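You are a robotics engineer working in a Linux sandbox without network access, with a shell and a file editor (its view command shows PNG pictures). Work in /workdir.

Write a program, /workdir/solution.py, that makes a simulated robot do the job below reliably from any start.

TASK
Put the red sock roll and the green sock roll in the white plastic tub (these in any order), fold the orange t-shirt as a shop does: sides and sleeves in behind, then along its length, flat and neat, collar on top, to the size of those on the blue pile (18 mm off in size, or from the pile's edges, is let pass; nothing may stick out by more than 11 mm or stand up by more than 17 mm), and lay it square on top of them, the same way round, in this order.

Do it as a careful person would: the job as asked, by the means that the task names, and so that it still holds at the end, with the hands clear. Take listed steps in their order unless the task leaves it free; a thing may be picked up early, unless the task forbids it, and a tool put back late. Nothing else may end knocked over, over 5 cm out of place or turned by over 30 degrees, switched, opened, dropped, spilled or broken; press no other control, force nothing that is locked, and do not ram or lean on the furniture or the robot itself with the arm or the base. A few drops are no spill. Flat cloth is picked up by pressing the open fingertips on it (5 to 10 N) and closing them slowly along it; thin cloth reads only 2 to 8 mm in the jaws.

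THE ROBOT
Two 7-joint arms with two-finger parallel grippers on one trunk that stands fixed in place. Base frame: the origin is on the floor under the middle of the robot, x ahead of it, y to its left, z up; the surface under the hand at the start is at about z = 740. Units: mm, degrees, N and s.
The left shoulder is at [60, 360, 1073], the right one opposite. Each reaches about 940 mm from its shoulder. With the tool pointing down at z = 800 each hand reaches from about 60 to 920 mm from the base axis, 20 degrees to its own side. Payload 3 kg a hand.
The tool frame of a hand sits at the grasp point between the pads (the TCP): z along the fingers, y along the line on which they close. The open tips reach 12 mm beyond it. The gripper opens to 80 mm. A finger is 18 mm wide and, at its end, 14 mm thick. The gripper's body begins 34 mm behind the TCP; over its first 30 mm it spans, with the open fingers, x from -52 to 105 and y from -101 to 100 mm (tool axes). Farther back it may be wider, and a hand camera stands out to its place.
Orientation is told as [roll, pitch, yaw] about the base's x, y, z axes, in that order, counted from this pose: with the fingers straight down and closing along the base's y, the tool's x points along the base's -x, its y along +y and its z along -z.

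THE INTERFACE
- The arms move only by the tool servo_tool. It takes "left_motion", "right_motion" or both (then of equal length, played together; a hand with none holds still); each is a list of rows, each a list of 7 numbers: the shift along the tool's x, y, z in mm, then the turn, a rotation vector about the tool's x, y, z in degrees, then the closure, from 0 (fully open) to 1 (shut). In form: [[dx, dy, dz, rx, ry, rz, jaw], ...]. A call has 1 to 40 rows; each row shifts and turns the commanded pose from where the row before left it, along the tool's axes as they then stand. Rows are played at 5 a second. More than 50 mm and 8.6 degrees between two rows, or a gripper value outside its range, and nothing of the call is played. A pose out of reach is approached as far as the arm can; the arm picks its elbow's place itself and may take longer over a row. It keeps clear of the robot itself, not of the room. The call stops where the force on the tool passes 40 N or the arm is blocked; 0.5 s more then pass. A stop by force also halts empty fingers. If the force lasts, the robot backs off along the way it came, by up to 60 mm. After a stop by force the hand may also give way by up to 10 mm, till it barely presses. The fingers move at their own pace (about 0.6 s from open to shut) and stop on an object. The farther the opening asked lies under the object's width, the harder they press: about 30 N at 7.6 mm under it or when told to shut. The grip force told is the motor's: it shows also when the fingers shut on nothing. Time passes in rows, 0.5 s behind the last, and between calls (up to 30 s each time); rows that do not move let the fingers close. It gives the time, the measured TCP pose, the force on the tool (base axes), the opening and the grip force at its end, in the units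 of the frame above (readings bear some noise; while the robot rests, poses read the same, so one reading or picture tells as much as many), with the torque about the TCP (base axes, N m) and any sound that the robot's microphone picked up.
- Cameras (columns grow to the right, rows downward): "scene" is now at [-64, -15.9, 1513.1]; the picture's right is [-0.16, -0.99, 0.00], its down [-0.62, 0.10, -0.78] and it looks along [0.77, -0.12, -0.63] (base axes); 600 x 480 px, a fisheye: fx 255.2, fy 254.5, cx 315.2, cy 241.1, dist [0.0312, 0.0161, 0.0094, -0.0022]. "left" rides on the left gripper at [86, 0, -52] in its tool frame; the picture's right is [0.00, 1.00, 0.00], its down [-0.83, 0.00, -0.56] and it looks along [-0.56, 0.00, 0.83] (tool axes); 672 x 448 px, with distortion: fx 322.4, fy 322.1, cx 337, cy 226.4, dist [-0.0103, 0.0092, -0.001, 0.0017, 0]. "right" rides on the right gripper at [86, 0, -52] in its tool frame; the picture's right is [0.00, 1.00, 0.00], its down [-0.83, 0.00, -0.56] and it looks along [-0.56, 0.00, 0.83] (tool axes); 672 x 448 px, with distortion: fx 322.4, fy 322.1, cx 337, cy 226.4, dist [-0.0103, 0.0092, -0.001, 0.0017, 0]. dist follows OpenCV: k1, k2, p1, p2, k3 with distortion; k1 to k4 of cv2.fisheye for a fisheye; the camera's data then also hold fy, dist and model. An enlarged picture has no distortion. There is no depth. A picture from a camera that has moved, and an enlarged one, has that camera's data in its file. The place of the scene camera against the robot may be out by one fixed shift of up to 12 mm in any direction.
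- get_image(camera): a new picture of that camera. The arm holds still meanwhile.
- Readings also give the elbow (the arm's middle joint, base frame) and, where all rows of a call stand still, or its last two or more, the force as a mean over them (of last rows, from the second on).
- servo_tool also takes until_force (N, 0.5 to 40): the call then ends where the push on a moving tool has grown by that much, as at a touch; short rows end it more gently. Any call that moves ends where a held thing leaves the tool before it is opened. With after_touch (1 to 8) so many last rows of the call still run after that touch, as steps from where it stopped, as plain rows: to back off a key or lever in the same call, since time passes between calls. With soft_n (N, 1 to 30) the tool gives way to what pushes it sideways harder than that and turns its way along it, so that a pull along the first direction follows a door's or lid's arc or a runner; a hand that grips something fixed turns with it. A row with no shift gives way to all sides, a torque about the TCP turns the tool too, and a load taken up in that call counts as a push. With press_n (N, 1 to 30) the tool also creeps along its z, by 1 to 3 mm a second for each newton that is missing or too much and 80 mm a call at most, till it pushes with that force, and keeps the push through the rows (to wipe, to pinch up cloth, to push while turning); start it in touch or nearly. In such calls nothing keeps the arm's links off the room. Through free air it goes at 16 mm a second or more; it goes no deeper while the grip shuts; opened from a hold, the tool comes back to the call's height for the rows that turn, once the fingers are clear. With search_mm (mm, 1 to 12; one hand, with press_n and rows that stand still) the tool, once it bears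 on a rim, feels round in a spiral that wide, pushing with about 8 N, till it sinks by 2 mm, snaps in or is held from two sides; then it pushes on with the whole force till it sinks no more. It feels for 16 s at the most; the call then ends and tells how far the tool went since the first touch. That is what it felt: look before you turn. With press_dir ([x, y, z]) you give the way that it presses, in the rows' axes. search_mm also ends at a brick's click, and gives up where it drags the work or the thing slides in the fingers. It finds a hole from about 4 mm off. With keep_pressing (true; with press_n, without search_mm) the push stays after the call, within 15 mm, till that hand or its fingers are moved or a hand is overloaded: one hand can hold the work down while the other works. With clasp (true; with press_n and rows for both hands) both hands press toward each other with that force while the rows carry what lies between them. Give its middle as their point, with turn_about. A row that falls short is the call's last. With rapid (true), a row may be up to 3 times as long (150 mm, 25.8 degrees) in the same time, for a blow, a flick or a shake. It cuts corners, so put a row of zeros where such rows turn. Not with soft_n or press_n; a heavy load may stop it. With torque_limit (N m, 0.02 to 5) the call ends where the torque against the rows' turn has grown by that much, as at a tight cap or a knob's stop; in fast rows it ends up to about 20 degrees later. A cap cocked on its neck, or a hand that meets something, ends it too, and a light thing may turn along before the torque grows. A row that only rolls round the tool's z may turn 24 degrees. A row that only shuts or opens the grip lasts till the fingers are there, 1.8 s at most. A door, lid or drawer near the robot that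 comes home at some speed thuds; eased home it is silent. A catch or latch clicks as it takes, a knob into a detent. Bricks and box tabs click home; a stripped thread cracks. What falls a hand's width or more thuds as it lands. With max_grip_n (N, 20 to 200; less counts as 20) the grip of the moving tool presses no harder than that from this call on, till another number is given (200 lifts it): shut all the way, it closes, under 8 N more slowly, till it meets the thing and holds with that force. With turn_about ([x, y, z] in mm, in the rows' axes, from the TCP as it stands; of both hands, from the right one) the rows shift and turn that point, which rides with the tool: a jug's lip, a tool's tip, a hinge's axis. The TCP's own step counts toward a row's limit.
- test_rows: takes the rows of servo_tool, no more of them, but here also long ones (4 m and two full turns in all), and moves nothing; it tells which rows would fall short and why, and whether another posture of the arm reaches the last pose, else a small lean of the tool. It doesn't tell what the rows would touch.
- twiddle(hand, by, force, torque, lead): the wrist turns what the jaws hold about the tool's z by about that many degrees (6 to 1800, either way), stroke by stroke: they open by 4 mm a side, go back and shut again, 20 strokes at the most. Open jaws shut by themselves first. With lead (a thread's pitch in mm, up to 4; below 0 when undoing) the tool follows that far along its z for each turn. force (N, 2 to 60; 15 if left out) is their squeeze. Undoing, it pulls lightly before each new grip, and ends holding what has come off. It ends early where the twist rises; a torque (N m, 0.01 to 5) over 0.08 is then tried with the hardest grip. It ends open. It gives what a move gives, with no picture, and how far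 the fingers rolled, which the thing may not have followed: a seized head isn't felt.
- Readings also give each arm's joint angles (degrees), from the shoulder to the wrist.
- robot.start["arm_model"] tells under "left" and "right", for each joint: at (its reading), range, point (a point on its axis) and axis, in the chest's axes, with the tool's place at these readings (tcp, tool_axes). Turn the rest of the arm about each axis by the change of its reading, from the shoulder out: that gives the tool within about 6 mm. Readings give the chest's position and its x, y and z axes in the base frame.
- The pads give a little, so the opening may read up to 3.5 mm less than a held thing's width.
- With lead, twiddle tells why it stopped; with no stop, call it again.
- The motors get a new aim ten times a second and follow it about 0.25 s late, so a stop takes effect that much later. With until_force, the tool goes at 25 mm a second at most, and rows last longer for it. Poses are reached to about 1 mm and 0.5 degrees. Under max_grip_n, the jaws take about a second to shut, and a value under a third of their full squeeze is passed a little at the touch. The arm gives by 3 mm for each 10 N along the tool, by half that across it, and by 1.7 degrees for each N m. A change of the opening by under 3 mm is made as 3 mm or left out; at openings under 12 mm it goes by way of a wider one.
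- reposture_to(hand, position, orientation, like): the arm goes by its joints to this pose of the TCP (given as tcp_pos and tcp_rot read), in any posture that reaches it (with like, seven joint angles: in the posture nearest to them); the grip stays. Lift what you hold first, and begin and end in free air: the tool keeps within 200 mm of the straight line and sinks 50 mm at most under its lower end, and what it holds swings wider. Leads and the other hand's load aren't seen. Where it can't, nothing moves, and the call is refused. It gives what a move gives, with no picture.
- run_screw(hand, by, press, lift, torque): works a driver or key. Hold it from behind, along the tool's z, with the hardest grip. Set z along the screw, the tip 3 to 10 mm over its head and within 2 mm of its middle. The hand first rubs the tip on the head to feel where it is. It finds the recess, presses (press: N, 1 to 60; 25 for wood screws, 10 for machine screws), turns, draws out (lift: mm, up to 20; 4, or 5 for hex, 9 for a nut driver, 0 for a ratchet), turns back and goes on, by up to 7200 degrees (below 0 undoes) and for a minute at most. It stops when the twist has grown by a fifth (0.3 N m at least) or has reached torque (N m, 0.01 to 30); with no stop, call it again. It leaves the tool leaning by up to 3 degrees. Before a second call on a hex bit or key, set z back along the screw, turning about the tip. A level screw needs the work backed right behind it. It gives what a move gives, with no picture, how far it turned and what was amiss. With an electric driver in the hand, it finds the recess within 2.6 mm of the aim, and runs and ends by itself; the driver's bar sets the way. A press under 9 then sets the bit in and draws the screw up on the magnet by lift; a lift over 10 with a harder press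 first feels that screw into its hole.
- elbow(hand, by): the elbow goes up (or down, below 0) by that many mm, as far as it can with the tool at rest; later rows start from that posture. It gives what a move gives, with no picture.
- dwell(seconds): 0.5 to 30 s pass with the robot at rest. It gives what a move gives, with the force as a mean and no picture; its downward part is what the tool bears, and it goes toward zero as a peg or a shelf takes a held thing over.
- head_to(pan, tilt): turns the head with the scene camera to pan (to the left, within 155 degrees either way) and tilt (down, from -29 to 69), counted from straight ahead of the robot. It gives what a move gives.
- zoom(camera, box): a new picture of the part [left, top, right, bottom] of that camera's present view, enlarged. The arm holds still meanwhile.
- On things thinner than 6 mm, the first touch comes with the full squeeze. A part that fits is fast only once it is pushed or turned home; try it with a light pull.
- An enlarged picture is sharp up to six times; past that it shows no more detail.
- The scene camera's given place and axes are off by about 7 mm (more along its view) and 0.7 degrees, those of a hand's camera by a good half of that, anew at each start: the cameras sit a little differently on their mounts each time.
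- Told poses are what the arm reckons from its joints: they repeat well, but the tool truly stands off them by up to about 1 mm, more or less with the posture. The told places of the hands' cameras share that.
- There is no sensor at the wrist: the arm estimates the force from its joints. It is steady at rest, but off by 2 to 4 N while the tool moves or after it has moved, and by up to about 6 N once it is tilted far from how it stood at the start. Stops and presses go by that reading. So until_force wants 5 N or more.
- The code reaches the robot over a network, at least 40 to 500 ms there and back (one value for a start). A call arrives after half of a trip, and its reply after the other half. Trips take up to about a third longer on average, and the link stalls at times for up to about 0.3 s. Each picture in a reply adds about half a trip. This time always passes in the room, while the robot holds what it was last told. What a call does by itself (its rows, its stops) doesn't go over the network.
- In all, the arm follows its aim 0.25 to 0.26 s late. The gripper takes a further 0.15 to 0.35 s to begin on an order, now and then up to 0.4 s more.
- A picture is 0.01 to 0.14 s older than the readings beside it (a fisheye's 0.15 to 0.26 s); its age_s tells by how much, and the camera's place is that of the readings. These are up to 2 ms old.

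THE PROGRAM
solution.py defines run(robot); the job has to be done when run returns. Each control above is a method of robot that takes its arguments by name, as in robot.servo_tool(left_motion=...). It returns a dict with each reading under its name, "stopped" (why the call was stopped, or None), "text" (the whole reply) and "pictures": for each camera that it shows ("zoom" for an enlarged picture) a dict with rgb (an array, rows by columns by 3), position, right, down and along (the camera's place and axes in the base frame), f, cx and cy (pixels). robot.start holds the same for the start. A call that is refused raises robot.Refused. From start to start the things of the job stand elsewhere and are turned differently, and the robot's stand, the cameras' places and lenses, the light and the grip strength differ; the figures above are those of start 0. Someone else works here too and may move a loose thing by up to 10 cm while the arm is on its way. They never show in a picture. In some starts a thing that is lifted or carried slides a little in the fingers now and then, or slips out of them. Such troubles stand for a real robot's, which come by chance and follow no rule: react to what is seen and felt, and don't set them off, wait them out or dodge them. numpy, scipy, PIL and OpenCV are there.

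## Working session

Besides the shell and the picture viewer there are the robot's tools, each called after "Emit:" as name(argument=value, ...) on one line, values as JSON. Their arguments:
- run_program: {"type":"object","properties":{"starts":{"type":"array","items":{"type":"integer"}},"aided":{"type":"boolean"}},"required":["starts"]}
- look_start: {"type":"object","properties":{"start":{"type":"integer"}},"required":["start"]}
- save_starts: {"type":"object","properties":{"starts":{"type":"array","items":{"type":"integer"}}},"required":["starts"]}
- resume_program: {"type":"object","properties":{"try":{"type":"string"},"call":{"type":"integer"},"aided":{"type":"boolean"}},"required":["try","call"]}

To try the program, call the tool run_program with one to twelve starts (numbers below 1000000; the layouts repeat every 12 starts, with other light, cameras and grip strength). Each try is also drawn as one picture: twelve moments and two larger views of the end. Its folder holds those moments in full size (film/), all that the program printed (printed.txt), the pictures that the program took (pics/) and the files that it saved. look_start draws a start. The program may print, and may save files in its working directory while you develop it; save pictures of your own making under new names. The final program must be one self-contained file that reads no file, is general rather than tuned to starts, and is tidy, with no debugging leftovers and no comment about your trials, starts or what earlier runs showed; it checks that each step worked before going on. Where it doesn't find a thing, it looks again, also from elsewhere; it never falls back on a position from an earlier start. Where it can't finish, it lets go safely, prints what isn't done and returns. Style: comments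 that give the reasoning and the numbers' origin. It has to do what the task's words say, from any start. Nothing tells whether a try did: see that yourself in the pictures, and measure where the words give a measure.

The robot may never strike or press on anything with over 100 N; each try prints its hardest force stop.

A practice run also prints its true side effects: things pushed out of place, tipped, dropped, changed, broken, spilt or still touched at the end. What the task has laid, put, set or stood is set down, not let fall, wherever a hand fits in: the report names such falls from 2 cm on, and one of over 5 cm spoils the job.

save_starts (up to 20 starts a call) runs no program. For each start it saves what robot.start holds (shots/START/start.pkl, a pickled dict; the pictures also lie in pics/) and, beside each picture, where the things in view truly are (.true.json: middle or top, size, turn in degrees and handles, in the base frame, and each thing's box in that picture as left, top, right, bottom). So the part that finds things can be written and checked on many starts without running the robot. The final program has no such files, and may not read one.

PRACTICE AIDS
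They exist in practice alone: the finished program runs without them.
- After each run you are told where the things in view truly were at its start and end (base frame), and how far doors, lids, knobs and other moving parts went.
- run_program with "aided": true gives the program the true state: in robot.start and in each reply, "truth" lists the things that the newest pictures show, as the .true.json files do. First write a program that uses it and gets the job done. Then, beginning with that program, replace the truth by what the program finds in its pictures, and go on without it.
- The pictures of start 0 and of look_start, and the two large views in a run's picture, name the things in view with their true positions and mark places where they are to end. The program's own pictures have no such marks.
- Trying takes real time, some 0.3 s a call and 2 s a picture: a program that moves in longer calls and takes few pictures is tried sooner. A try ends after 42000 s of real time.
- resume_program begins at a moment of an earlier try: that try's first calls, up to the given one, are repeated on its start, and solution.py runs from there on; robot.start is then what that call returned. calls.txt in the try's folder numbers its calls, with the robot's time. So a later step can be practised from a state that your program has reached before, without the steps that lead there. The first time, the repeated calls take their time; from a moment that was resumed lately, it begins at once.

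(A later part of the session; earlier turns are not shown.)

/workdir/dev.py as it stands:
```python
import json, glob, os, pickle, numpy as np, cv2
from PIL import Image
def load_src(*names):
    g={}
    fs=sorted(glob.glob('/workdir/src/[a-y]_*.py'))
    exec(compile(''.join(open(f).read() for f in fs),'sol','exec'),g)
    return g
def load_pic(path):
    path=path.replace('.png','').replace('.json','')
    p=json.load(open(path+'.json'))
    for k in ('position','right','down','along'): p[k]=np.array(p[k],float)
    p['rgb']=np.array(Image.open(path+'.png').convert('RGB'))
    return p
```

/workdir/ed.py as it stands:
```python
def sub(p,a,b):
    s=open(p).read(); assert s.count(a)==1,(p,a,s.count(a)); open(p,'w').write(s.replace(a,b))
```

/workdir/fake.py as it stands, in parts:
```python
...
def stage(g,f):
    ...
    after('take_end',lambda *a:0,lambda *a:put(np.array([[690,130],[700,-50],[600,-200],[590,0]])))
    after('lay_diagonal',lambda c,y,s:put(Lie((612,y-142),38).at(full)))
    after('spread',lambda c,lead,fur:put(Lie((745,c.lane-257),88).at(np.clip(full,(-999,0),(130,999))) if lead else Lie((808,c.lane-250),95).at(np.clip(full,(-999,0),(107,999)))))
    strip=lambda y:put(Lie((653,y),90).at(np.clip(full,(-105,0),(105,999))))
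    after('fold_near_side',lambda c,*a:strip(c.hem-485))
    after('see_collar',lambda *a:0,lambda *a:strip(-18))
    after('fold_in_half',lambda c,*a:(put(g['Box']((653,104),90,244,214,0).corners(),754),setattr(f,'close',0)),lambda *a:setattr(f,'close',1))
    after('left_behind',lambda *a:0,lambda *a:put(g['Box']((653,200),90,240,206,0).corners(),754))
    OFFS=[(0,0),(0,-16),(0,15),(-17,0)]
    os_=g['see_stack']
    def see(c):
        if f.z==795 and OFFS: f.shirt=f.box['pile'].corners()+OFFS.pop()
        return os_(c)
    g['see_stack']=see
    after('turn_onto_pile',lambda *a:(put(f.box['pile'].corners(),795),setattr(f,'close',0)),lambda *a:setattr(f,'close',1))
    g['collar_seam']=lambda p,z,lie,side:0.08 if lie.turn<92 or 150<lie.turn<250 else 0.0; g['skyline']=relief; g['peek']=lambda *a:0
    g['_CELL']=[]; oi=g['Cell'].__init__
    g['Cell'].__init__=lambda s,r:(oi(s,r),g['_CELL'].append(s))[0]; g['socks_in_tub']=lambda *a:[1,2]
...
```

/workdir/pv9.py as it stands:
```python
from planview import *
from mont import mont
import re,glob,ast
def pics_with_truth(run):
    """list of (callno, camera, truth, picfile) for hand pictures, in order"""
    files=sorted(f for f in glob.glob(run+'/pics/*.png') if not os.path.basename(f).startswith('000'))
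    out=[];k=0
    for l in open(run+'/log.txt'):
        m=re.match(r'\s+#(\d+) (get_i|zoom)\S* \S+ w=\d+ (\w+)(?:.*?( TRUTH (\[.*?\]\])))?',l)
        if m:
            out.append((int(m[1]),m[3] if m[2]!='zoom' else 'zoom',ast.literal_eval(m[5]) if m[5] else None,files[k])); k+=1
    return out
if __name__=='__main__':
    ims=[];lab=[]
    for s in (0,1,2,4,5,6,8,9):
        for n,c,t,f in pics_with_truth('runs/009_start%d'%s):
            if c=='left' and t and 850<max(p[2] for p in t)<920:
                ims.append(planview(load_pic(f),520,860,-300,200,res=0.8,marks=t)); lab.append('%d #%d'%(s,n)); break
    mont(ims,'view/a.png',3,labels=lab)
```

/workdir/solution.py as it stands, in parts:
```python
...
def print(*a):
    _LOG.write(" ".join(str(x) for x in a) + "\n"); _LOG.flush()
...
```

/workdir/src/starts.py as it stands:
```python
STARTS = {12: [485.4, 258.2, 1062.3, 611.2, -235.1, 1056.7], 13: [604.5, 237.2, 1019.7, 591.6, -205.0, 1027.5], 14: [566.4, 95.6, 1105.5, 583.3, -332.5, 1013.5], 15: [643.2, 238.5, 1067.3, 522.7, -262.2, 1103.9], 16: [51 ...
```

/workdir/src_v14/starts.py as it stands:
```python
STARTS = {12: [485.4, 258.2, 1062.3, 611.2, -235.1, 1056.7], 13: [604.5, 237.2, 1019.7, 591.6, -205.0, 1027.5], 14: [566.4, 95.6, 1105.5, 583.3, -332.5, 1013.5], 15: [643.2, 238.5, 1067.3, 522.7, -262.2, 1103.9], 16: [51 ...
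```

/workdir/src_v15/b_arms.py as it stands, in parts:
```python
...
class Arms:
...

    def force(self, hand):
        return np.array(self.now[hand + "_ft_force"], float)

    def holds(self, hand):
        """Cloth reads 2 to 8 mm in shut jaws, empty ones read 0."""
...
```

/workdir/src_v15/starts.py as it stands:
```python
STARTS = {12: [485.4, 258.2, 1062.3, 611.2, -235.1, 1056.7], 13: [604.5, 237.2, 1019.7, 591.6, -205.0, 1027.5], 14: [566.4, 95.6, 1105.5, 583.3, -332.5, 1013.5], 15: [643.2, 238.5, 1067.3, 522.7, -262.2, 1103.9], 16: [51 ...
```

```bash
cd /workdir && cat > mkfinal.sh <<'EOF'
#!/bin/sh
cd /workdir; cat src/[a-y]_*.py | grep -v '^ *note(' > solution.py; python3 -m py_compile solution.py; grep -n "note(" solution.py; wc -l solution.py
EOF
chmod +x mkfinal.sh; ./mkfinal.sh; python3 -m pyflakes solution.py 2>&1 | head; python3 - <<'EOF'
import ast,re
src=open('/workdir/solution.py').read(); T=ast.parse(src)
# unused locals / globals / undefined names
import builtins
glob={n.name for n in T.body if isinstance(n,(ast.FunctionDef,ast.ClassDef))}
for n in T.body:
    if isinstance(n,ast.Assign):
        for t in n.targets: glob|={x.id for x in ast.walk(t) if isinstance(x,ast.Name)}
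    if isinstance(n,(ast.Import,ast.ImportFrom)): glob|={(a.asname or a.name) for a in n.names}
loads={x.id for x in ast.walk(T) if isinstance(x,ast.Name) and isinstance(x.ctx,ast.Load)}
print('unused globals',glob-loads)
attrs={x.attr for x in ast.walk(T) if isinstance(x,ast.Attribute) and isinstance(x.ctx,ast.Load)}
for c in T.body:
    if isinstance(c,ast.ClassDef): print(c.name,'unused methods',[f.name for f in c.body if isinstance(f,ast.FunctionDef) and f.name not in attrs and f.name!='__init__'])
fs=[f for f in T.body if isinstance(f,ast.FunctionDef)]+[f for c in T.body if isinstance(c,ast.ClassDef) for f in c.body if isinstance(f,ast.FunctionDef)]
for f in fs:
    st={x.id for x in ast.walk(f) if isinstance(x,ast.Name) and isinstance(x.ctx,ast.Store)}|{a.arg for x in ast.walk(f) if isinstance(x,ast.arguments) for a in x.args+x.kwonlyargs+[y for y in (x.vararg,x.kwarg) if y]}|{x.name for x in ast.walk(f) if isinstance(x,(ast.FunctionDef,ast.ExceptHandler)) and x is not f and x.name}
    ld={x.id for x in ast.walk(f) if isinstance(x,ast.Name) and isinstance(x.ctx,ast.Load)}
    u=st-ld-{'_','self'}; und=ld-st-glob-set(dir(builtins))
    if u or und: print(f.name,'unused',u,'undefined',und)
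print(max(len(l) for l in src.split('\n')))
EOF
cat > src/x25.py <<'EOF'

def note(what, *a): pass
EOF
python3 - <<'EOF'
from ed import sub
sub('/workdir/fake.py',"    OFFS=[(0,0),(0,-16),(0,15),(-17,0)]\n","    OFFS=[]\n")
EOF
timeout 550 python3 fake.py src/x25.py 1 2>&1 | grep -v "^    " | tail -50
```

```text
1752 solution.py
python3.13: No module named pyflakes
unused globals set()
Trouble unused methods []
Lost unused methods []
Box unused methods []
Arms unused methods ['force']
Cell unused methods []
Lie unused methods []
Sight unused methods []
162
===== 1
>> push basket [1062.  326.] 0 t=52
>> push pile [ 677. -425.] 7 t=74
>> take_end t=101
>> lay_diagonal t=128
>> spread t=142
>> spread t=169
>> fold_near_side t=182
>> fold_in_half t=197
>> see_collar t=217
>> see_collar t=218
>> push pile [ 678. -215.] 3 t=240
>> turn_onto_pile t=267
>> left_behind t=285
>> left_behind t=285
>> push full pile [ 687. -374.] 7 t=307
  !! IK right [ 548. -329.  914.] [ -4. -40. -12.] err 0 4 [  -5.    3.    4.  144. -114.   13.  119.]
  !! IK right [ 530. -323.  884.] [ -3. -47. -15.] err 0 28 [ -26.    6.   31.  147. -132.   26.  119.]
  !! IK right [ 513. -317.  855.] [ -0. -55. -18.] err 1 12 [ -77.   43.   77.  157. -144.   64.  119.]
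  !! IK right [ 532. -545.  912.] [ -0. -55.  32.] err 4 1 [ -84.   41.   39.  124. -116.  -33.   37.]
  !! IK right [ 549. -332.  858.] [ -3. -48. -13.] err 30 8 [ 56.  33. -40. 156.  18. -33.  25.]
  !! IK right [ 513. -317.  856.] [  0. -55. -18.] err 57 15 [ 75.  46. -50. 163.  18. -33.  47.]
  !! IK right [ 511. -337.  856.] [ -0. -54. -12.] err 94 24 [ 67.  43. -51. 166.   6. -33.  44.]
  !! IK right [ 509. -357.  856.] [ -0. -54.  -6.] err 126 32 [ 49.  35. -43. 168.  -0. -33.  29.]
  !! IK right [ 507. -377.  856.] [  0. -54.   1.] err 141 36 [ 19.  27. -24. 169.  -9. -33.  10.]
  !! IK right [ 505. -396.  856.] [ -0. -55.   7.] err 136 35 [-19.  26.   2. 168. -20. -33.  -7.]
  !! IK right [ 512. -415.  856.] [ -0. -54.  13.] err 87 22 [-55.  33.  31. 163. -25. -33. -25.]
  !! IK right [ 518. -434.  856.] [ -0. -54.  19.] err 30 8 [-77.  43.  47. 159. -28. -33. -40.]
>> push basket [739. 326.] -4 t=385
t=426
```

```bash
cd /workdir && python3 - <<'EOF'
from ed import sub
sub('src/b_arms.py','''    def force(self, hand):
        return np.array(self.now[hand + "_ft_force"], float)

''','')
EOF
./mkfinal.sh; cp solution.py final_B.py; tail -110 solution.py
```

```text
1749 solution.py
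    for limit in HIGHEST - np.array([5.0, 4.0, 2.0]):
        spots = standing_up(cell, limit)
        if not spots:
            return
        for spot in spots:
            pat(cell, *spot)
    if standing_up(cell, HIGHEST):
        raise Trouble("a part of the folded shirt stands up")


# ---------------------------------------------------------------- the job


def take_off_pile(cell):
    """If the shirt lies on the pile, trail it onto the table to the left. Hung from a corner of its fold, it comes undone."""
    pile = cell.boxes["pile"]
    for _ in range(3):
        try:
            points = look(cell, "right", pile.middle[1], pile.top + 10).points
        except Trouble:
            return
        points = points[pile.gap(points) < -28]
        if len(points) * GRID ** 2 < 1000:
            return
        spot = points[np.argmax(points @ heading(pile.turn + 135))]
        pinch(cell, plies=2, right=pinch_pose(cell, "right", spot, pile.turn + 90, slack=40.0, level=pile.top))
        last = holding("right", 640, 240, 90)
        carry(cell, {"right": changed(cell.arms.at("right"), z=TABLE + 470), "left": cell.parked("left")},
              holding("right", 690, -20, 450), holding("right", 690, 0, 380), last, *release(last))


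def fold_onto_pile(cell):
    """One attempt, from the shirt lying anyhow."""
    if "basket" in cell.home:
        take_off_pile(cell)
    else:
        empty_basket(cell)
    make_room(cell)
    fold_near_side(cell, *open_out(cell))
    collar = fold_in_half(cell)
    check_packet(*see_packet(cell, collar)[:2], cell.leeway() + 9)    # the collar still stands out past the hem
    bring_pile(cell, collar)
    turn_onto_pile(cell, collar)
    check_stack(cell, cell.leeway() + 4)                              # seen from above, what stands up seems to stick out


def tidy_stack(cell):
    """Push the pile back to its place, flatten the shirt on it and measure that against the task's limits."""
    cell.move_pile("full pile", cell.home["pile"], 30.0)
    pat_flat(cell)
    check_stack(cell, 0.0)


def stack_shirt(cell):
    while True:
        try:
            fold_onto_pile(cell)
            try:
                return tidy_stack(cell)
            except Trouble as trouble:        # a second go at tidying risks less than folding anew
                print("The shirt is tidied again:", trouble)
                cell.rest()
                return tidy_stack(cell)
        except Trouble as trouble:
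            if cell.leeway():
                raise
            print("The shirt is taken up again:", trouble)
            let_go(cell)


def put_back(cell):
    """Return what was pushed aside. The task lets 50 mm and 30 degrees pass."""
    def astray(name):
        box, home = cell.boxes[name], cell.home.get(name, cell.boxes[name])
        return np.linalg.norm(box.middle - home.middle) > 38 or abs(wrap(box.turn - home.turn)) > 20

    if astray("basket"):
        cell.move_basket(cell.home["basket"], 28.0)
    if astray("pile"):
        cell.move_pile("full pile", cell.home["pile"], 30.0)
    for name in ("basket", "pile"):
        if astray(name):
            raise Trouble("the %s is out of place" % name)


def check_socks(cell):
    if len(socks_in_tub(cell, over_tub(cell, "right", OPEN))) < len(SOCKS):
        put_socks_away(cell)


def run(robot):
    cell = Cell(robot)
    try:
        cell.survey()
    except Trouble as trouble:
        print("Nothing is done:", trouble)
        return
    for step, undone in ((put_socks_away, "The sock rolls are not both in the tub"),
                         (stack_shirt, "The shirt does not lie neatly folded on the pile"),
                         (put_back, "What was pushed aside is not all back"),
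                         (check_socks, "The sock rolls are not both seen in the tub at the end")):
        try:
            step(cell)
            cell.rest()
        except (Trouble, Lost, robot.Refused) as trouble:
            print("%s: %s" % (undone, trouble))
            try:
                let_go(cell)
            except Trouble:
                cell.arms.go({h: changed(cell.arms.at(h), opening=OPEN) for h in HANDS})
```

Emit:
run_program(starts=[100,101,102,103,104,105,106,107,108,109,110,111])

```text
start 100: the program ran to its end; ended at 431 s after 188 calls; force stops 1, the hardest at 40 N; side effects: none; picture: runs/031_start100/film.png
truly, at the start (base frame, mm): red sock roll middle [613.0, -292.0, 762.0], turned -109.0 degrees; tub top [947.0, -403.0, 744.0], turned -96.0 degrees; green sock roll middle [747.0, -297.0, 762.0], turned -94.0 degrees; orange t-shirt middle [723.0, 261.0, 769.0], its own corners (two of the hem, then the upper outer ends) [[707.0, 177.0, 746.0], [755.0, 253.0, 758.0], [621.0, 259.0, 745.0], [792.0, 232.0, 745.0]], the middle of its top edge [650.0, 342.0, 747.0], 19% lying open; grey laundry basket middle [721.0, 269.0, 770.0], turned -101.0 degrees; folded blue t-shirt middle [678.0, -482.0, 771.0], turned -95.0 degrees; folded blue t-shirt middle [684.0, -488.0, 750.0], turned -98.0 degrees
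truly, at the end (base frame, mm): red sock roll middle [943.0, -367.0, 766.0], turned -7.0 degrees; tub top [947.0, -404.0, 744.0], turned -96.0 degrees; green sock roll middle [932.0, -438.0, 766.0], turned -6.0 degrees; orange t-shirt middle [545.0, 106.0, 732.0], its own corners (two of the hem, then the upper outer ends) [[593.0, -1.0, 754.0], [644.0, 84.0, 751.0], [548.0, 44.0, 747.0], [566.0, 126.0, 762.0]], the middle of its top edge [641.0, 43.0, 742.0], 20% lying open; folded blue t-shirt middle [679.0, -477.0, 771.0], turned -94.0 degrees; folded blue t-shirt middle [686.0, -479.0, 750.0], turned -96.0 degrees
The shirt does not lie neatly folded on the pile: a move was cut short: out of reach

start 101: the program ran to its end; ended at 533 s after 240 calls; force stops 2, the hardest at 40 N; side effects: none; picture: runs/031_start101/film.png
truly, at the start (base frame, mm): red sock roll middle [625.0, -230.0, 762.0], turned -109.0 degrees; green sock roll middle [771.0, -240.0, 762.0], turned -78.0 degrees; orange t-shirt middle [737.0, 255.0, 769.0], its own corners (two of the hem, then the upper outer ends) [[726.0, 170.0, 746.0], [769.0, 248.0, 758.0], [635.0, 247.0, 745.0], [807.0, 229.0, 745.0]], the middle of its top edge [660.0, 332.0, 747.0], 19% lying open; grey laundry basket middle [734.0, 263.0, 770.0], turned -98.0 degrees; folded blue t-shirt middle [683.0, -414.0, 771.0], turned -87.0 degrees; folded blue t-shirt middle [690.0, -419.0, 750.0], turned -90.0 degrees
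truly, at the end (base frame, mm): red sock roll middle [917.0, -329.0, 766.0], turned -13.0 degrees; green sock roll middle [901.0, -398.0, 766.0], turned -13.0 degrees; orange t-shirt middle [667.0, -413.0, 794.0], its own corners (two of the hem, then the upper outer ends) [[780.0, -364.0, 799.0], [783.0, -422.0, 791.0], [676.0, -363.0, 804.0], [686.0, -430.0, 787.0]], the middle of its top edge [770.0, -400.0, 800.0], 27% lying open; folded blue t-shirt middle [684.0, -412.0, 771.0], turned -85.0 degrees; folded blue t-shirt middle [691.0, -411.0, 750.0], turned -87.0 degrees

start 102: the program ran to its end; ended at 547 s after 227 calls; force stops 4, the hardest at 68 N; side effects: none; picture: runs/031_start102/film.png
truly, at the start (base frame, mm): red sock roll middle [637.0, -39.0, 762.0], turned -91.0 degrees; tub top [935.0, -177.0, 744.0], turned -83.0 degrees; green sock roll middle [760.0, -32.0, 762.0], turned -113.0 degrees; orange t-shirt middle [716.0, 459.0, 769.0], its own corners (two of the hem, then the upper outer ends) [[712.0, 373.0, 746.0], [749.0, 455.0, 758.0], [615.0, 442.0, 745.0], [788.0, 439.0, 745.0]], the middle of its top edge [633.0, 529.0, 747.0], 19% lying open; folded blue t-shirt middle [699.0, -215.0, 771.0], turned -89.0 degrees; folded blue t-shirt middle [705.0, -220.0, 750.0], turned -91.0 degrees; grey laundry basket middle [713.0, 466.0, 770.0], turned -93.0 degrees
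truly, at the end (base frame, mm): red sock roll middle [924.0, -142.0, 766.0], turned 8.0 degrees; tub top [935.0, -177.0, 744.0], turned -83.0 degrees; green sock roll middle [939.0, -210.0, 766.0], turned 11.0 degrees; orange t-shirt middle [671.0, -202.0, 793.0], its own corners (two of the hem, then the upper outer ends) [[787.0, -170.0, 794.0], [792.0, -237.0, 801.0], [677.0, -164.0, 799.0], [685.0, -209.0, 786.0]], the middle of its top edge [769.0, -188.0, 797.0], 27% lying open; grey laundry basket middle [719.0, 472.0, 770.0], turned -93.0 degrees

start 103: the program ran to its end; ended at 565 s after 246 calls; force stops 0; side effects: none; picture: runs/031_start103/film.png
truly, at the start (base frame, mm): red sock roll middle [656.0, -175.0, 762.0], turned -72.0 degrees; tub top [940.0, -283.0, 744.0], turned -90.0 degrees; green sock roll middle [746.0, -181.0, 762.0], turned -96.0 degrees; orange t-shirt middle [736.0, 309.0, 769.0], its own corners (two of the hem, then the upper outer ends) [[728.0, 224.0, 746.0], [769.0, 304.0, 758.0], [635.0, 298.0, 745.0], [808.0, 286.0, 745.0]], the middle of its top edge [657.0, 384.0, 747.0], 19% lying open; folded blue t-shirt middle [698.0, -394.0, 771.0], turned -82.0 degrees; folded blue t-shirt middle [705.0, -399.0, 750.0], turned -85.0 degrees; grey laundry basket middle [734.0, 317.0, 770.0], turned -96.0 degrees; white plastic tub middle [940.0, -283.0, 762.0], turned -90.0 degrees
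truly, at the end (base frame, mm): red sock roll middle [927.0, -234.0, 766.0], turned 0.0 degrees; tub top [939.0, -285.0, 744.0], turned -89.0 degrees; green sock roll middle [930.0, -324.0, 767.0], turned -1.0 degrees; orange t-shirt middle [681.0, -397.0, 792.0], its own corners (two of the hem, then the upper outer ends) [[799.0, -331.0, 792.0], [808.0, -412.0, 794.0], [688.0, -343.0, 795.0], [693.0, -438.0, 788.0]], the middle of its top edge [781.0, -373.0, 791.0], 28% lying open; folded blue t-shirt middle [698.0, -392.0, 771.0], turned -81.0 degrees; folded blue t-shirt middle [706.0, -391.0, 750.0], turned -83.0 degrees; grey laundry basket middle [738.0, 314.0, 770.0], turned -96.0 degrees

start 104: the program ran to its end; ended at 656 s after 245 calls; force stops 3, the hardest at 40 N; side effects: none; picture: runs/031_start104/film.png
truly, at the start (base frame, mm): red sock roll middle [635.0, -121.0, 762.0], turned -111.0 degrees; green sock roll middle [737.0, -150.0, 762.0], turned -106.0 degrees; orange t-shirt middle [738.0, 391.0, 769.0], its own corners (two of the hem, then the upper outer ends) [[744.0, 305.0, 746.0], [771.0, 391.0, 758.0], [640.0, 363.0, 745.0], [813.0, 379.0, 745.0]], the middle of its top edge [648.0, 452.0, 747.0], 19% lying open; folded blue t-shirt middle [699.0, -315.0, 771.0], turned -89.0 degrees; folded blue t-shirt middle [705.0, -320.0, 750.0], turned -91.0 degrees; grey laundry basket middle [735.0, 398.0, 770.0], turned -87.0 degrees
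truly, at the end (base frame, mm): red sock roll middle [929.0, -302.0, 767.0], turned -7.0 degrees; tub top [943.0, -264.0, 744.0], turned -95.0 degrees; green sock roll middle [937.0, -226.0, 766.0], turned -5.0 degrees; orange t-shirt middle [688.0, -308.0, 792.0], its own corners (two of the hem, then the upper outer ends) [[804.0, -275.0, 791.0], [803.0, -340.0, 792.0], [713.0, -254.0, 799.0], [693.0, -353.0, 790.0]], the middle of its top edge [798.0, -291.0, 792.0], 27% lying open; grey laundry basket middle [739.0, 402.0, 770.0], turned -86.0 degrees; folded blue t-shirt middle [700.0, -311.0, 771.0], turned -87.0 degrees; folded blue t-shirt middle [705.0, -311.0, 750.0], turned -88.0 degrees

start 105: the program ran to its end; ended at 612 s after 224 calls; force stops 0; side effects: none; picture: runs/031_start105/film.png
truly, at the start (base frame, mm): red sock roll middle [640.0, -228.0, 762.0], turned -105.0 degrees; tub top [937.0, -328.0, 744.0], turned -93.0 degrees; green sock roll middle [754.0, -268.0, 762.0], turned -98.0 degrees; orange t-shirt middle [724.0, 301.0, 769.0], its own corners (two of the hem, then the upper outer ends) [[732.0, 216.0, 746.0], [756.0, 302.0, 758.0], [626.0, 271.0, 745.0], [798.0, 292.0, 745.0]], the middle of its top edge [631.0, 360.0, 747.0], 19% lying open; grey laundry basket middle [720.0, 309.0, 770.0], turned -85.0 degrees; folded blue t-shirt middle [698.0, -431.0, 771.0], turned -88.0 degrees; folded blue t-shirt middle [705.0, -437.0, 750.0], turned -90.0 degrees
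truly, at the end (base frame, mm): red sock roll middle [928.0, -289.0, 766.0], turned -1.0 degrees; tub top [936.0, -328.0, 744.0], turned -93.0 degrees; green sock roll middle [923.0, -362.0, 766.0], turned -3.0 degrees; orange t-shirt middle [681.0, -426.0, 792.0], its own corners (two of the hem, then the upper outer ends) [[797.0, -366.0, 798.0], [800.0, -441.0, 790.0], [700.0, -374.0, 799.0], [694.0, -457.0, 789.0]], the middle of its top edge [789.0, -417.0, 791.0], 29% lying open; folded blue t-shirt middle [700.0, -429.0, 771.0], turned -85.0 degrees; folded blue t-shirt middle [706.0, -430.0, 750.0], turned -87.0 degrees; grey laundry basket middle [725.0, 310.0, 770.0], turned -86.0 degrees

start 106: the program ran to its end; ended at 647 s after 240 calls; force stops 0; side effects: none; picture: runs/031_start106/film.png
truly, at the start (base frame, mm): red sock roll middle [655.0, -141.0, 762.0], turned -112.0 degrees; tub top [909.0, -249.0, 744.0], turned -92.0 degrees; green sock roll middle [777.0, -132.0, 762.0], turned -106.0 degrees; orange t-shirt middle [724.0, 407.0, 769.0], its own corners (two of the hem, then the upper outer ends) [[737.0, 322.0, 746.0], [756.0, 410.0, 758.0], [628.0, 370.0, 745.0], [799.0, 402.0, 745.0]], the middle of its top edge [628.0, 458.0, 747.0], 19% lying open; grey laundry basket middle [719.0, 414.0, 770.0], turned -81.0 degrees; folded blue t-shirt middle [677.0, -334.0, 771.0], turned -90.0 degrees; folded blue t-shirt middle [683.0, -340.0, 750.0], turned -93.0 degrees
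truly, at the end (base frame, mm): red sock roll middle [904.0, -212.0, 766.0], turned -2.0 degrees; tub top [908.0, -248.0, 744.0], turned -92.0 degrees; green sock roll middle [902.0, -282.0, 766.0], turned -2.0 degrees; orange t-shirt middle [661.0, -333.0, 793.0], its own corners (two of the hem, then the upper outer ends) [[780.0, -274.0, 786.0], [770.0, -367.0, 787.0], [679.0, -280.0, 797.0], [686.0, -369.0, 787.0]], the middle of its top edge [771.0, -317.0, 788.0], 28% lying open; grey laundry basket middle [723.0, 418.0, 770.0], turned -81.0 degrees; folded blue t-shirt middle [678.0, -329.0, 771.0], turned -89.0 degrees; folded blue t-shirt middle [684.0, -331.0, 750.0], turned -91.0 degrees

start 107: the program ran to its end; ended at 578 s after 230 calls; force stops 0; side effects: none; picture: runs/031_start107/film.png
truly, at the start (base frame, mm): red sock roll middle [615.0, -332.0, 762.0], turned -116.0 degrees; tub top [941.0, -440.0, 744.0], turned -83.0 degrees; green sock roll middle [757.0, -322.0, 762.0], turned -107.0 degrees; orange t-shirt middle [723.0, 219.0, 769.0], its own corners (two of the hem, then the upper outer ends) [[718.0, 133.0, 746.0], [755.0, 215.0, 758.0], [622.0, 203.0, 745.0], [795.0, 199.0, 745.0]], the middle of its top edge [640.0, 290.0, 747.0], 19% lying open; grey laundry basket middle [720.0, 227.0, 770.0], turned -94.0 degrees
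truly, at the end (base frame, mm): red sock roll middle [940.0, -475.0, 766.0], turned 8.0 degrees; tub top [939.0, -437.0, 744.0], turned -84.0 degrees; green sock roll middle [925.0, -395.0, 766.0], turned 7.0 degrees; orange t-shirt middle [671.0, -506.0, 793.0], its own corners (two of the hem, then the upper outer ends) [[787.0, -464.0, 792.0], [788.0, -520.0, 792.0], [692.0, -448.0, 801.0], [691.0, -543.0, 789.0]], the middle of its top edge [777.0, -490.0, 790.0], 26% lying open; folded blue t-shirt middle [685.0, -506.0, 771.0], turned -88.0 degrees; folded blue t-shirt middle [690.0, -506.0, 750.0], turned -89.0 degrees

start 108: the program ran to its end; ended at 642 s after 249 calls; force stops 1, the hardest at 40 N; side effects: none; picture: runs/031_start108/film.png
truly, at the start (base frame, mm): red sock roll middle [627.0, -194.0, 762.0], turned -79.0 degrees; tub top [941.0, -318.0, 744.0], turned -84.0 degrees; green sock roll middle [760.0, -197.0, 762.0], turned -99.0 degrees; orange t-shirt middle [735.0, 362.0, 769.0], its own corners (two of the hem, then the upper outer ends) [[723.0, 277.0, 746.0], [768.0, 355.0, 758.0], [633.0, 356.0, 745.0], [806.0, 336.0, 745.0]], the middle of its top edge [659.0, 440.0, 747.0], 19% lying open; grey laundry basket middle [733.0, 370.0, 770.0], turned -99.0 degrees; folded blue t-shirt middle [698.0, -389.0, 771.0], turned -75.0 degrees
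truly, at the end (base frame, mm): red sock roll middle [932.0, -361.0, 766.0], turned 7.0 degrees; green sock roll middle [927.0, -293.0, 767.0], turned 6.0 degrees; orange t-shirt middle [674.0, -387.0, 794.0], its own corners (two of the hem, then the upper outer ends) [[794.0, -317.0, 792.0], [786.0, -395.0, 794.0], [686.0, -324.0, 804.0], [693.0, -441.0, 804.0]], the middle of its top edge [773.0, -351.0, 800.0], 25% lying open; folded blue t-shirt middle [699.0, -388.0, 771.0], turned -73.0 degrees; folded blue t-shirt middle [706.0, -387.0, 750.0], turned -75.0 degrees; grey laundry basket middle [738.0, 369.0, 770.0], turned -99.0 degrees
The shirt is tidied again: the folded shirt's edges are not straight
The shirt does not lie neatly folded on the pile: the folded shirt's edges are not straight

start 109: the program ran to its end; ended at 574 s after 246 calls; force stops 2, the hardest at 40 N; side effects: none; picture: runs/031_start109/film.png
truly, at the start (base frame, mm): red sock roll middle [669.0, -173.0, 762.0], turned -75.0 degrees; tub top [917.0, -275.0, 744.0], turned -90.0 degrees; green sock roll middle [767.0, -191.0, 762.0], turned -98.0 degrees; orange t-shirt middle [742.0, 318.0, 769.0], its own corners (two of the hem, then the upper outer ends) [[737.0, 233.0, 746.0], [774.0, 314.0, 758.0], [641.0, 304.0, 745.0], [814.0, 297.0, 745.0]], the middle of its top edge [660.0, 390.0, 747.0], 19% lying open; folded blue t-shirt middle [685.0, -374.0, 771.0], turned -83.0 degrees; folded blue t-shirt middle [692.0, -378.0, 750.0], turned -86.0 degrees; grey laundry basket middle [739.0, 326.0, 770.0], turned -94.0 degrees
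truly, at the end (base frame, mm): red sock roll middle [906.0, -236.0, 766.0], turned 0.0 degrees; tub top [916.0, -272.0, 744.0], turned -91.0 degrees; green sock roll middle [911.0, -307.0, 766.0], turned -1.0 degrees; orange t-shirt middle [675.0, -362.0, 794.0], its own corners (two of the hem, then the upper outer ends) [[780.0, -322.0, 790.0], [794.0, -383.0, 795.0], [694.0, -306.0, 796.0], [682.0, -377.0, 786.0]], the middle of its top edge [784.0, -352.0, 788.0], 27% lying open; folded blue t-shirt middle [687.0, -368.0, 771.0], turned -82.0 degrees; folded blue t-shirt middle [694.0, -371.0, 750.0], turned -84.0 degrees; grey laundry basket middle [745.0, 328.0, 770.0], turned -94.0 degrees

start 110: the program ran to its end; ended at 571 s after 256 calls; force stops 0; side effects: none; picture: runs/031_start110/film.png
truly, at the start (base frame, mm): red sock roll middle [624.0, -332.0, 762.0], turned -104.0 degrees; tub top [936.0, -455.0, 744.0], turned -86.0 degrees; green sock roll middle [750.0, -349.0, 762.0], turned -94.0 degrees; orange t-shirt middle [712.0, 191.0, 769.0], its own corners (two of the hem, then the upper outer ends) [[716.0, 105.0, 746.0], [744.0, 190.0, 758.0], [613.0, 165.0, 745.0], [785.0, 178.0, 745.0]], the middle of its top edge [622.0, 253.0, 747.0], 19% lying open; grey laundry basket middle [708.0, 198.0, 770.0], turned -88.0 degrees; folded blue t-shirt middle [683.0, -526.0, 771.0], turned -97.0 degrees; folded blue t-shirt middle [689.0, -532.0, 750.0], turned -100.0 degrees
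truly, at the end (base frame, mm): red sock roll middle [926.0, -493.0, 766.0], turned 6.0 degrees; green sock roll middle [921.0, -414.0, 766.0], turned 5.0 degrees; orange t-shirt middle [673.0, -520.0, 793.0], its own corners (two of the hem, then the upper outer ends) [[802.0, -494.0, 794.0], [775.0, -596.0, 788.0], [700.0, -478.0, 796.0], [662.0, -545.0, 787.0]], the middle of its top edge [781.0, -529.0, 792.0], 28% lying open; folded blue t-shirt middle [684.0, -525.0, 771.0], turned -95.0 degrees; folded blue t-shirt middle [691.0, -526.0, 750.0], turned -98.0 degrees

start 111: the program ran to its end; ended at 519 s after 220 calls; force stops 0; side effects: none; picture: runs/031_start111/film.png
truly, at the start (base frame, mm): red sock roll middle [621.0, -221.0, 762.0], turned -62.0 degrees; tub top [927.0, -335.0, 744.0], turned -83.0 degrees; green sock roll middle [744.0, -229.0, 762.0], turned -93.0 degrees; orange t-shirt middle [711.0, 285.0, 769.0], its own corners (two of the hem, then the upper outer ends) [[713.0, 199.0, 746.0], [744.0, 283.0, 758.0], [612.0, 262.0, 745.0], [785.0, 270.0, 745.0]], the middle of its top edge [624.0, 350.0, 747.0], 19% lying open; folded blue t-shirt middle [693.0, -427.0, 771.0], turned -89.0 degrees; folded blue t-shirt middle [699.0, -432.0, 750.0], turned -92.0 degrees; grey laundry basket middle [708.0, 292.0, 770.0], turned -90.0 degrees; white plastic tub middle [927.0, -335.0, 762.0], turned -83.0 degrees
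truly, at the end (base frame, mm): red sock roll middle [918.0, -376.0, 766.0], turned 8.0 degrees; tub top [926.0, -335.0, 744.0], turned -83.0 degrees; green sock roll middle [912.0, -300.0, 766.0], turned 7.0 degrees; orange t-shirt middle [678.0, -431.0, 794.0], its own corners (two of the hem, then the upper outer ends) [[805.0, -370.0, 796.0], [791.0, -462.0, 790.0], [703.0, -386.0, 801.0], [689.0, -470.0, 788.0]], the middle of its top edge [781.0, -413.0, 791.0], 28% lying open; folded blue t-shirt middle [693.0, -422.0, 771.0], turned -89.0 degrees; folded blue t-shirt middle [700.0, -423.0, 750.0], turned -91.0 degrees; grey laundry basket middle [713.0, 294.0, 770.0], turned -90.0 degrees
```

```bash
cd /workdir && ls runs/031_start100 && for d in runs/031_start*; do echo "${d##*_} $(ls $d/pics/*.png | wc -l) pics, $(tail -1 $d/calls.txt)"; done; ls runs/031_start101/pics | grep png | tr '\n' ' '; cat runs/031_start101/pics/$(ls runs/031_start101/pics | grep json | tail -1); cat stage.py | head -40; cat mont.py planview.py
```

```text
calls.txt
film
film.png
pics
printed.txt
solution.py
start100 46 pics, 188 431.4 s reposture_to
start101 53 pics, 240 532.9 s reposture_to
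start102 51 pics, 227 546.6 s reposture_to
start103 55 pics, 246 565.1 s reposture_to
start104 55 pics, 245 655.7 s reposture_to
start105 51 pics, 224 611.3 s reposture_to
start106 52 pics, 240 647.1 s reposture_to
start107 53 pics, 230 578.1 s reposture_to
start108 56 pics, 249 642.1 s reposture_to
start109 55 pics, 246 574.0 s reposture_to
start110 55 pics, 256 570.6 s reposture_to
start111 51 pics, 220 518.5 s reposture_to
000_left.png 000_right.png 000_scene.png 002_left.png 005_left.png 007_left.png 010_right.png 012_right.png 015_right.png 018_left.png 019_right.png 021_right.png 023_right.png 026_right.png 034_right.png 041_right.png 044_right.png 046_right.png 054_right.png 062_right.png 069_left.png 075_left.png 087_left.png 089_right.png 094_right.png 101_left.png 110_right.png 120_left.png 129_left.png 135_left.png 145_left.png 147_left.png 154_left.png 158_right.png 168_right.png 170_right.png 175_left.png 185_left.png 186_right.png 194_right.png 204_right.png 206_right.png 209_right.png 211_right.png 233_right.png 235_right.png 237_right.png 251_right.png 253_right.png 256_right.png 261_right.png 273_left.png 278_right.png {"position": [850.7, -365.2, 1144.5], "right": [-0.0023, -1.0, 0.0013], "down": [-0.987, 0.0025, 0.1606], "along": [-0.1606, -0.001, -0.987], "f": 322.4, "cx": 337.0, "cy": 226.4, "fy": 322.1, "dist": [-0.0103, 0.0092, -0.001, 0.0017, 0], "model": "radial", "age_s": 0.018}"""python3 stage.py RUN key starts... : plan views of the picture logged just before the note line `key`"""
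from pv9 import *
import sys
def before(run,key):
    pics=pics_with_truth(run); last=None; out=[]; k=0
    for l in open(run+'/log.txt'):
        m=re.match(r'\s+#(\d+) (get_i|zoom)',l)
        if m:
            if m[2]=='get_i': last=pics[k]
            k+=1
        elif l.startswith(key): out.append(last)
    return out
if __name__=='__main__':
    ims=[];lab=[]
    for s in sys.argv[3:]:
        for n,c,t,f in before('runs/%s_start%s'%(sys.argv[1],s),sys.argv[2]):
            ims.append(planview(load_pic(f),480,980,-200,440,res=1.0,marks=t or ())); lab.append('s%s #%d'%(s,n))
    mont(ims,'view/a.png',3,labels=lab)
import sys
from PIL import Image, ImageDraw
def mont(files,out,cols=3,w=None,labels=None):
    ims=[Image.open(f).convert('RGB') if isinstance(f,str) else Image.fromarray(f) for f in files]
    if w: ims=[i.resize((w,int(i.height*w/i.width)),Image.LANCZOS) for i in ims]
    W=max(i.width for i in ims);H=max(i.height for i in ims)
    rows=(len(ims)+cols-1)//cols
    M=Image.new('RGB',(W*cols,H*rows))
    for k,i in enumerate(ims):
        M.paste(i,((k%cols)*W,(k//cols)*H))
        t=labels[k] if labels else (files[k].split('/')[-1] if isinstance(files[k],str) else str(k))
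        ImageDraw.Draw(M).text(((k%cols)*W+3,(k//cols)*H+3),t,fill=(255,255,0))
    M.save(out)
if __name__=='__main__':
    mont(sys.argv[4:],sys.argv[1],int(sys.argv[2]),int(sys.argv[3]) or None)
from dev import *
import sys
g=load_src(); project=g['project']
def planview(p,x0=480,x1=1000,y0=-500,y1=200,z=743,res=0.6,marks=()):
    xs=np.arange(x1,x0,-res); ys=np.arange(y1,y0,-res)
    G=np.stack(np.broadcast_arrays(xs[:,None],ys[None,:],z),-1)
    u,v=project(p,G); im=cv2.remap(p['rgb'],u.astype(np.float32),v.astype(np.float32),cv2.INTER_CUBIC)
    for x in range(int(np.ceil(x0/50)*50),int(x1),50):
        r=int((x1-x)/res); cv2.line(im,(0,r),(12,r),(255,255,255),1); cv2.putText(im,str(x),(14,r+4),0,0.4,(255,255,255),1)
        for y in range(int(np.ceil(y0/50)*50),int(y1),50): cv2.circle(im,(int((y1-y)/res),r),1,(255,255,255),-1)
    for y in range(int(np.ceil(y0/50)*50),int(y1),50):
        c=int((y1-y)/res); cv2.line(im,(c,0),(c,12),(255,255,255),1); cv2.putText(im,str(y),(c-12,24),0,0.4,(255,255,255),1)
    for k,m in enumerate(marks):
        c=(int((y1-m[1])/res),int((x1-m[0])/res)); cv2.circle(im,c,4,(0,0,255),1); cv2.putText(im,'ABCDN'[k%5],(c[0]+5,c[1]),0,0.5,(0,0,255),1)
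    return im
```

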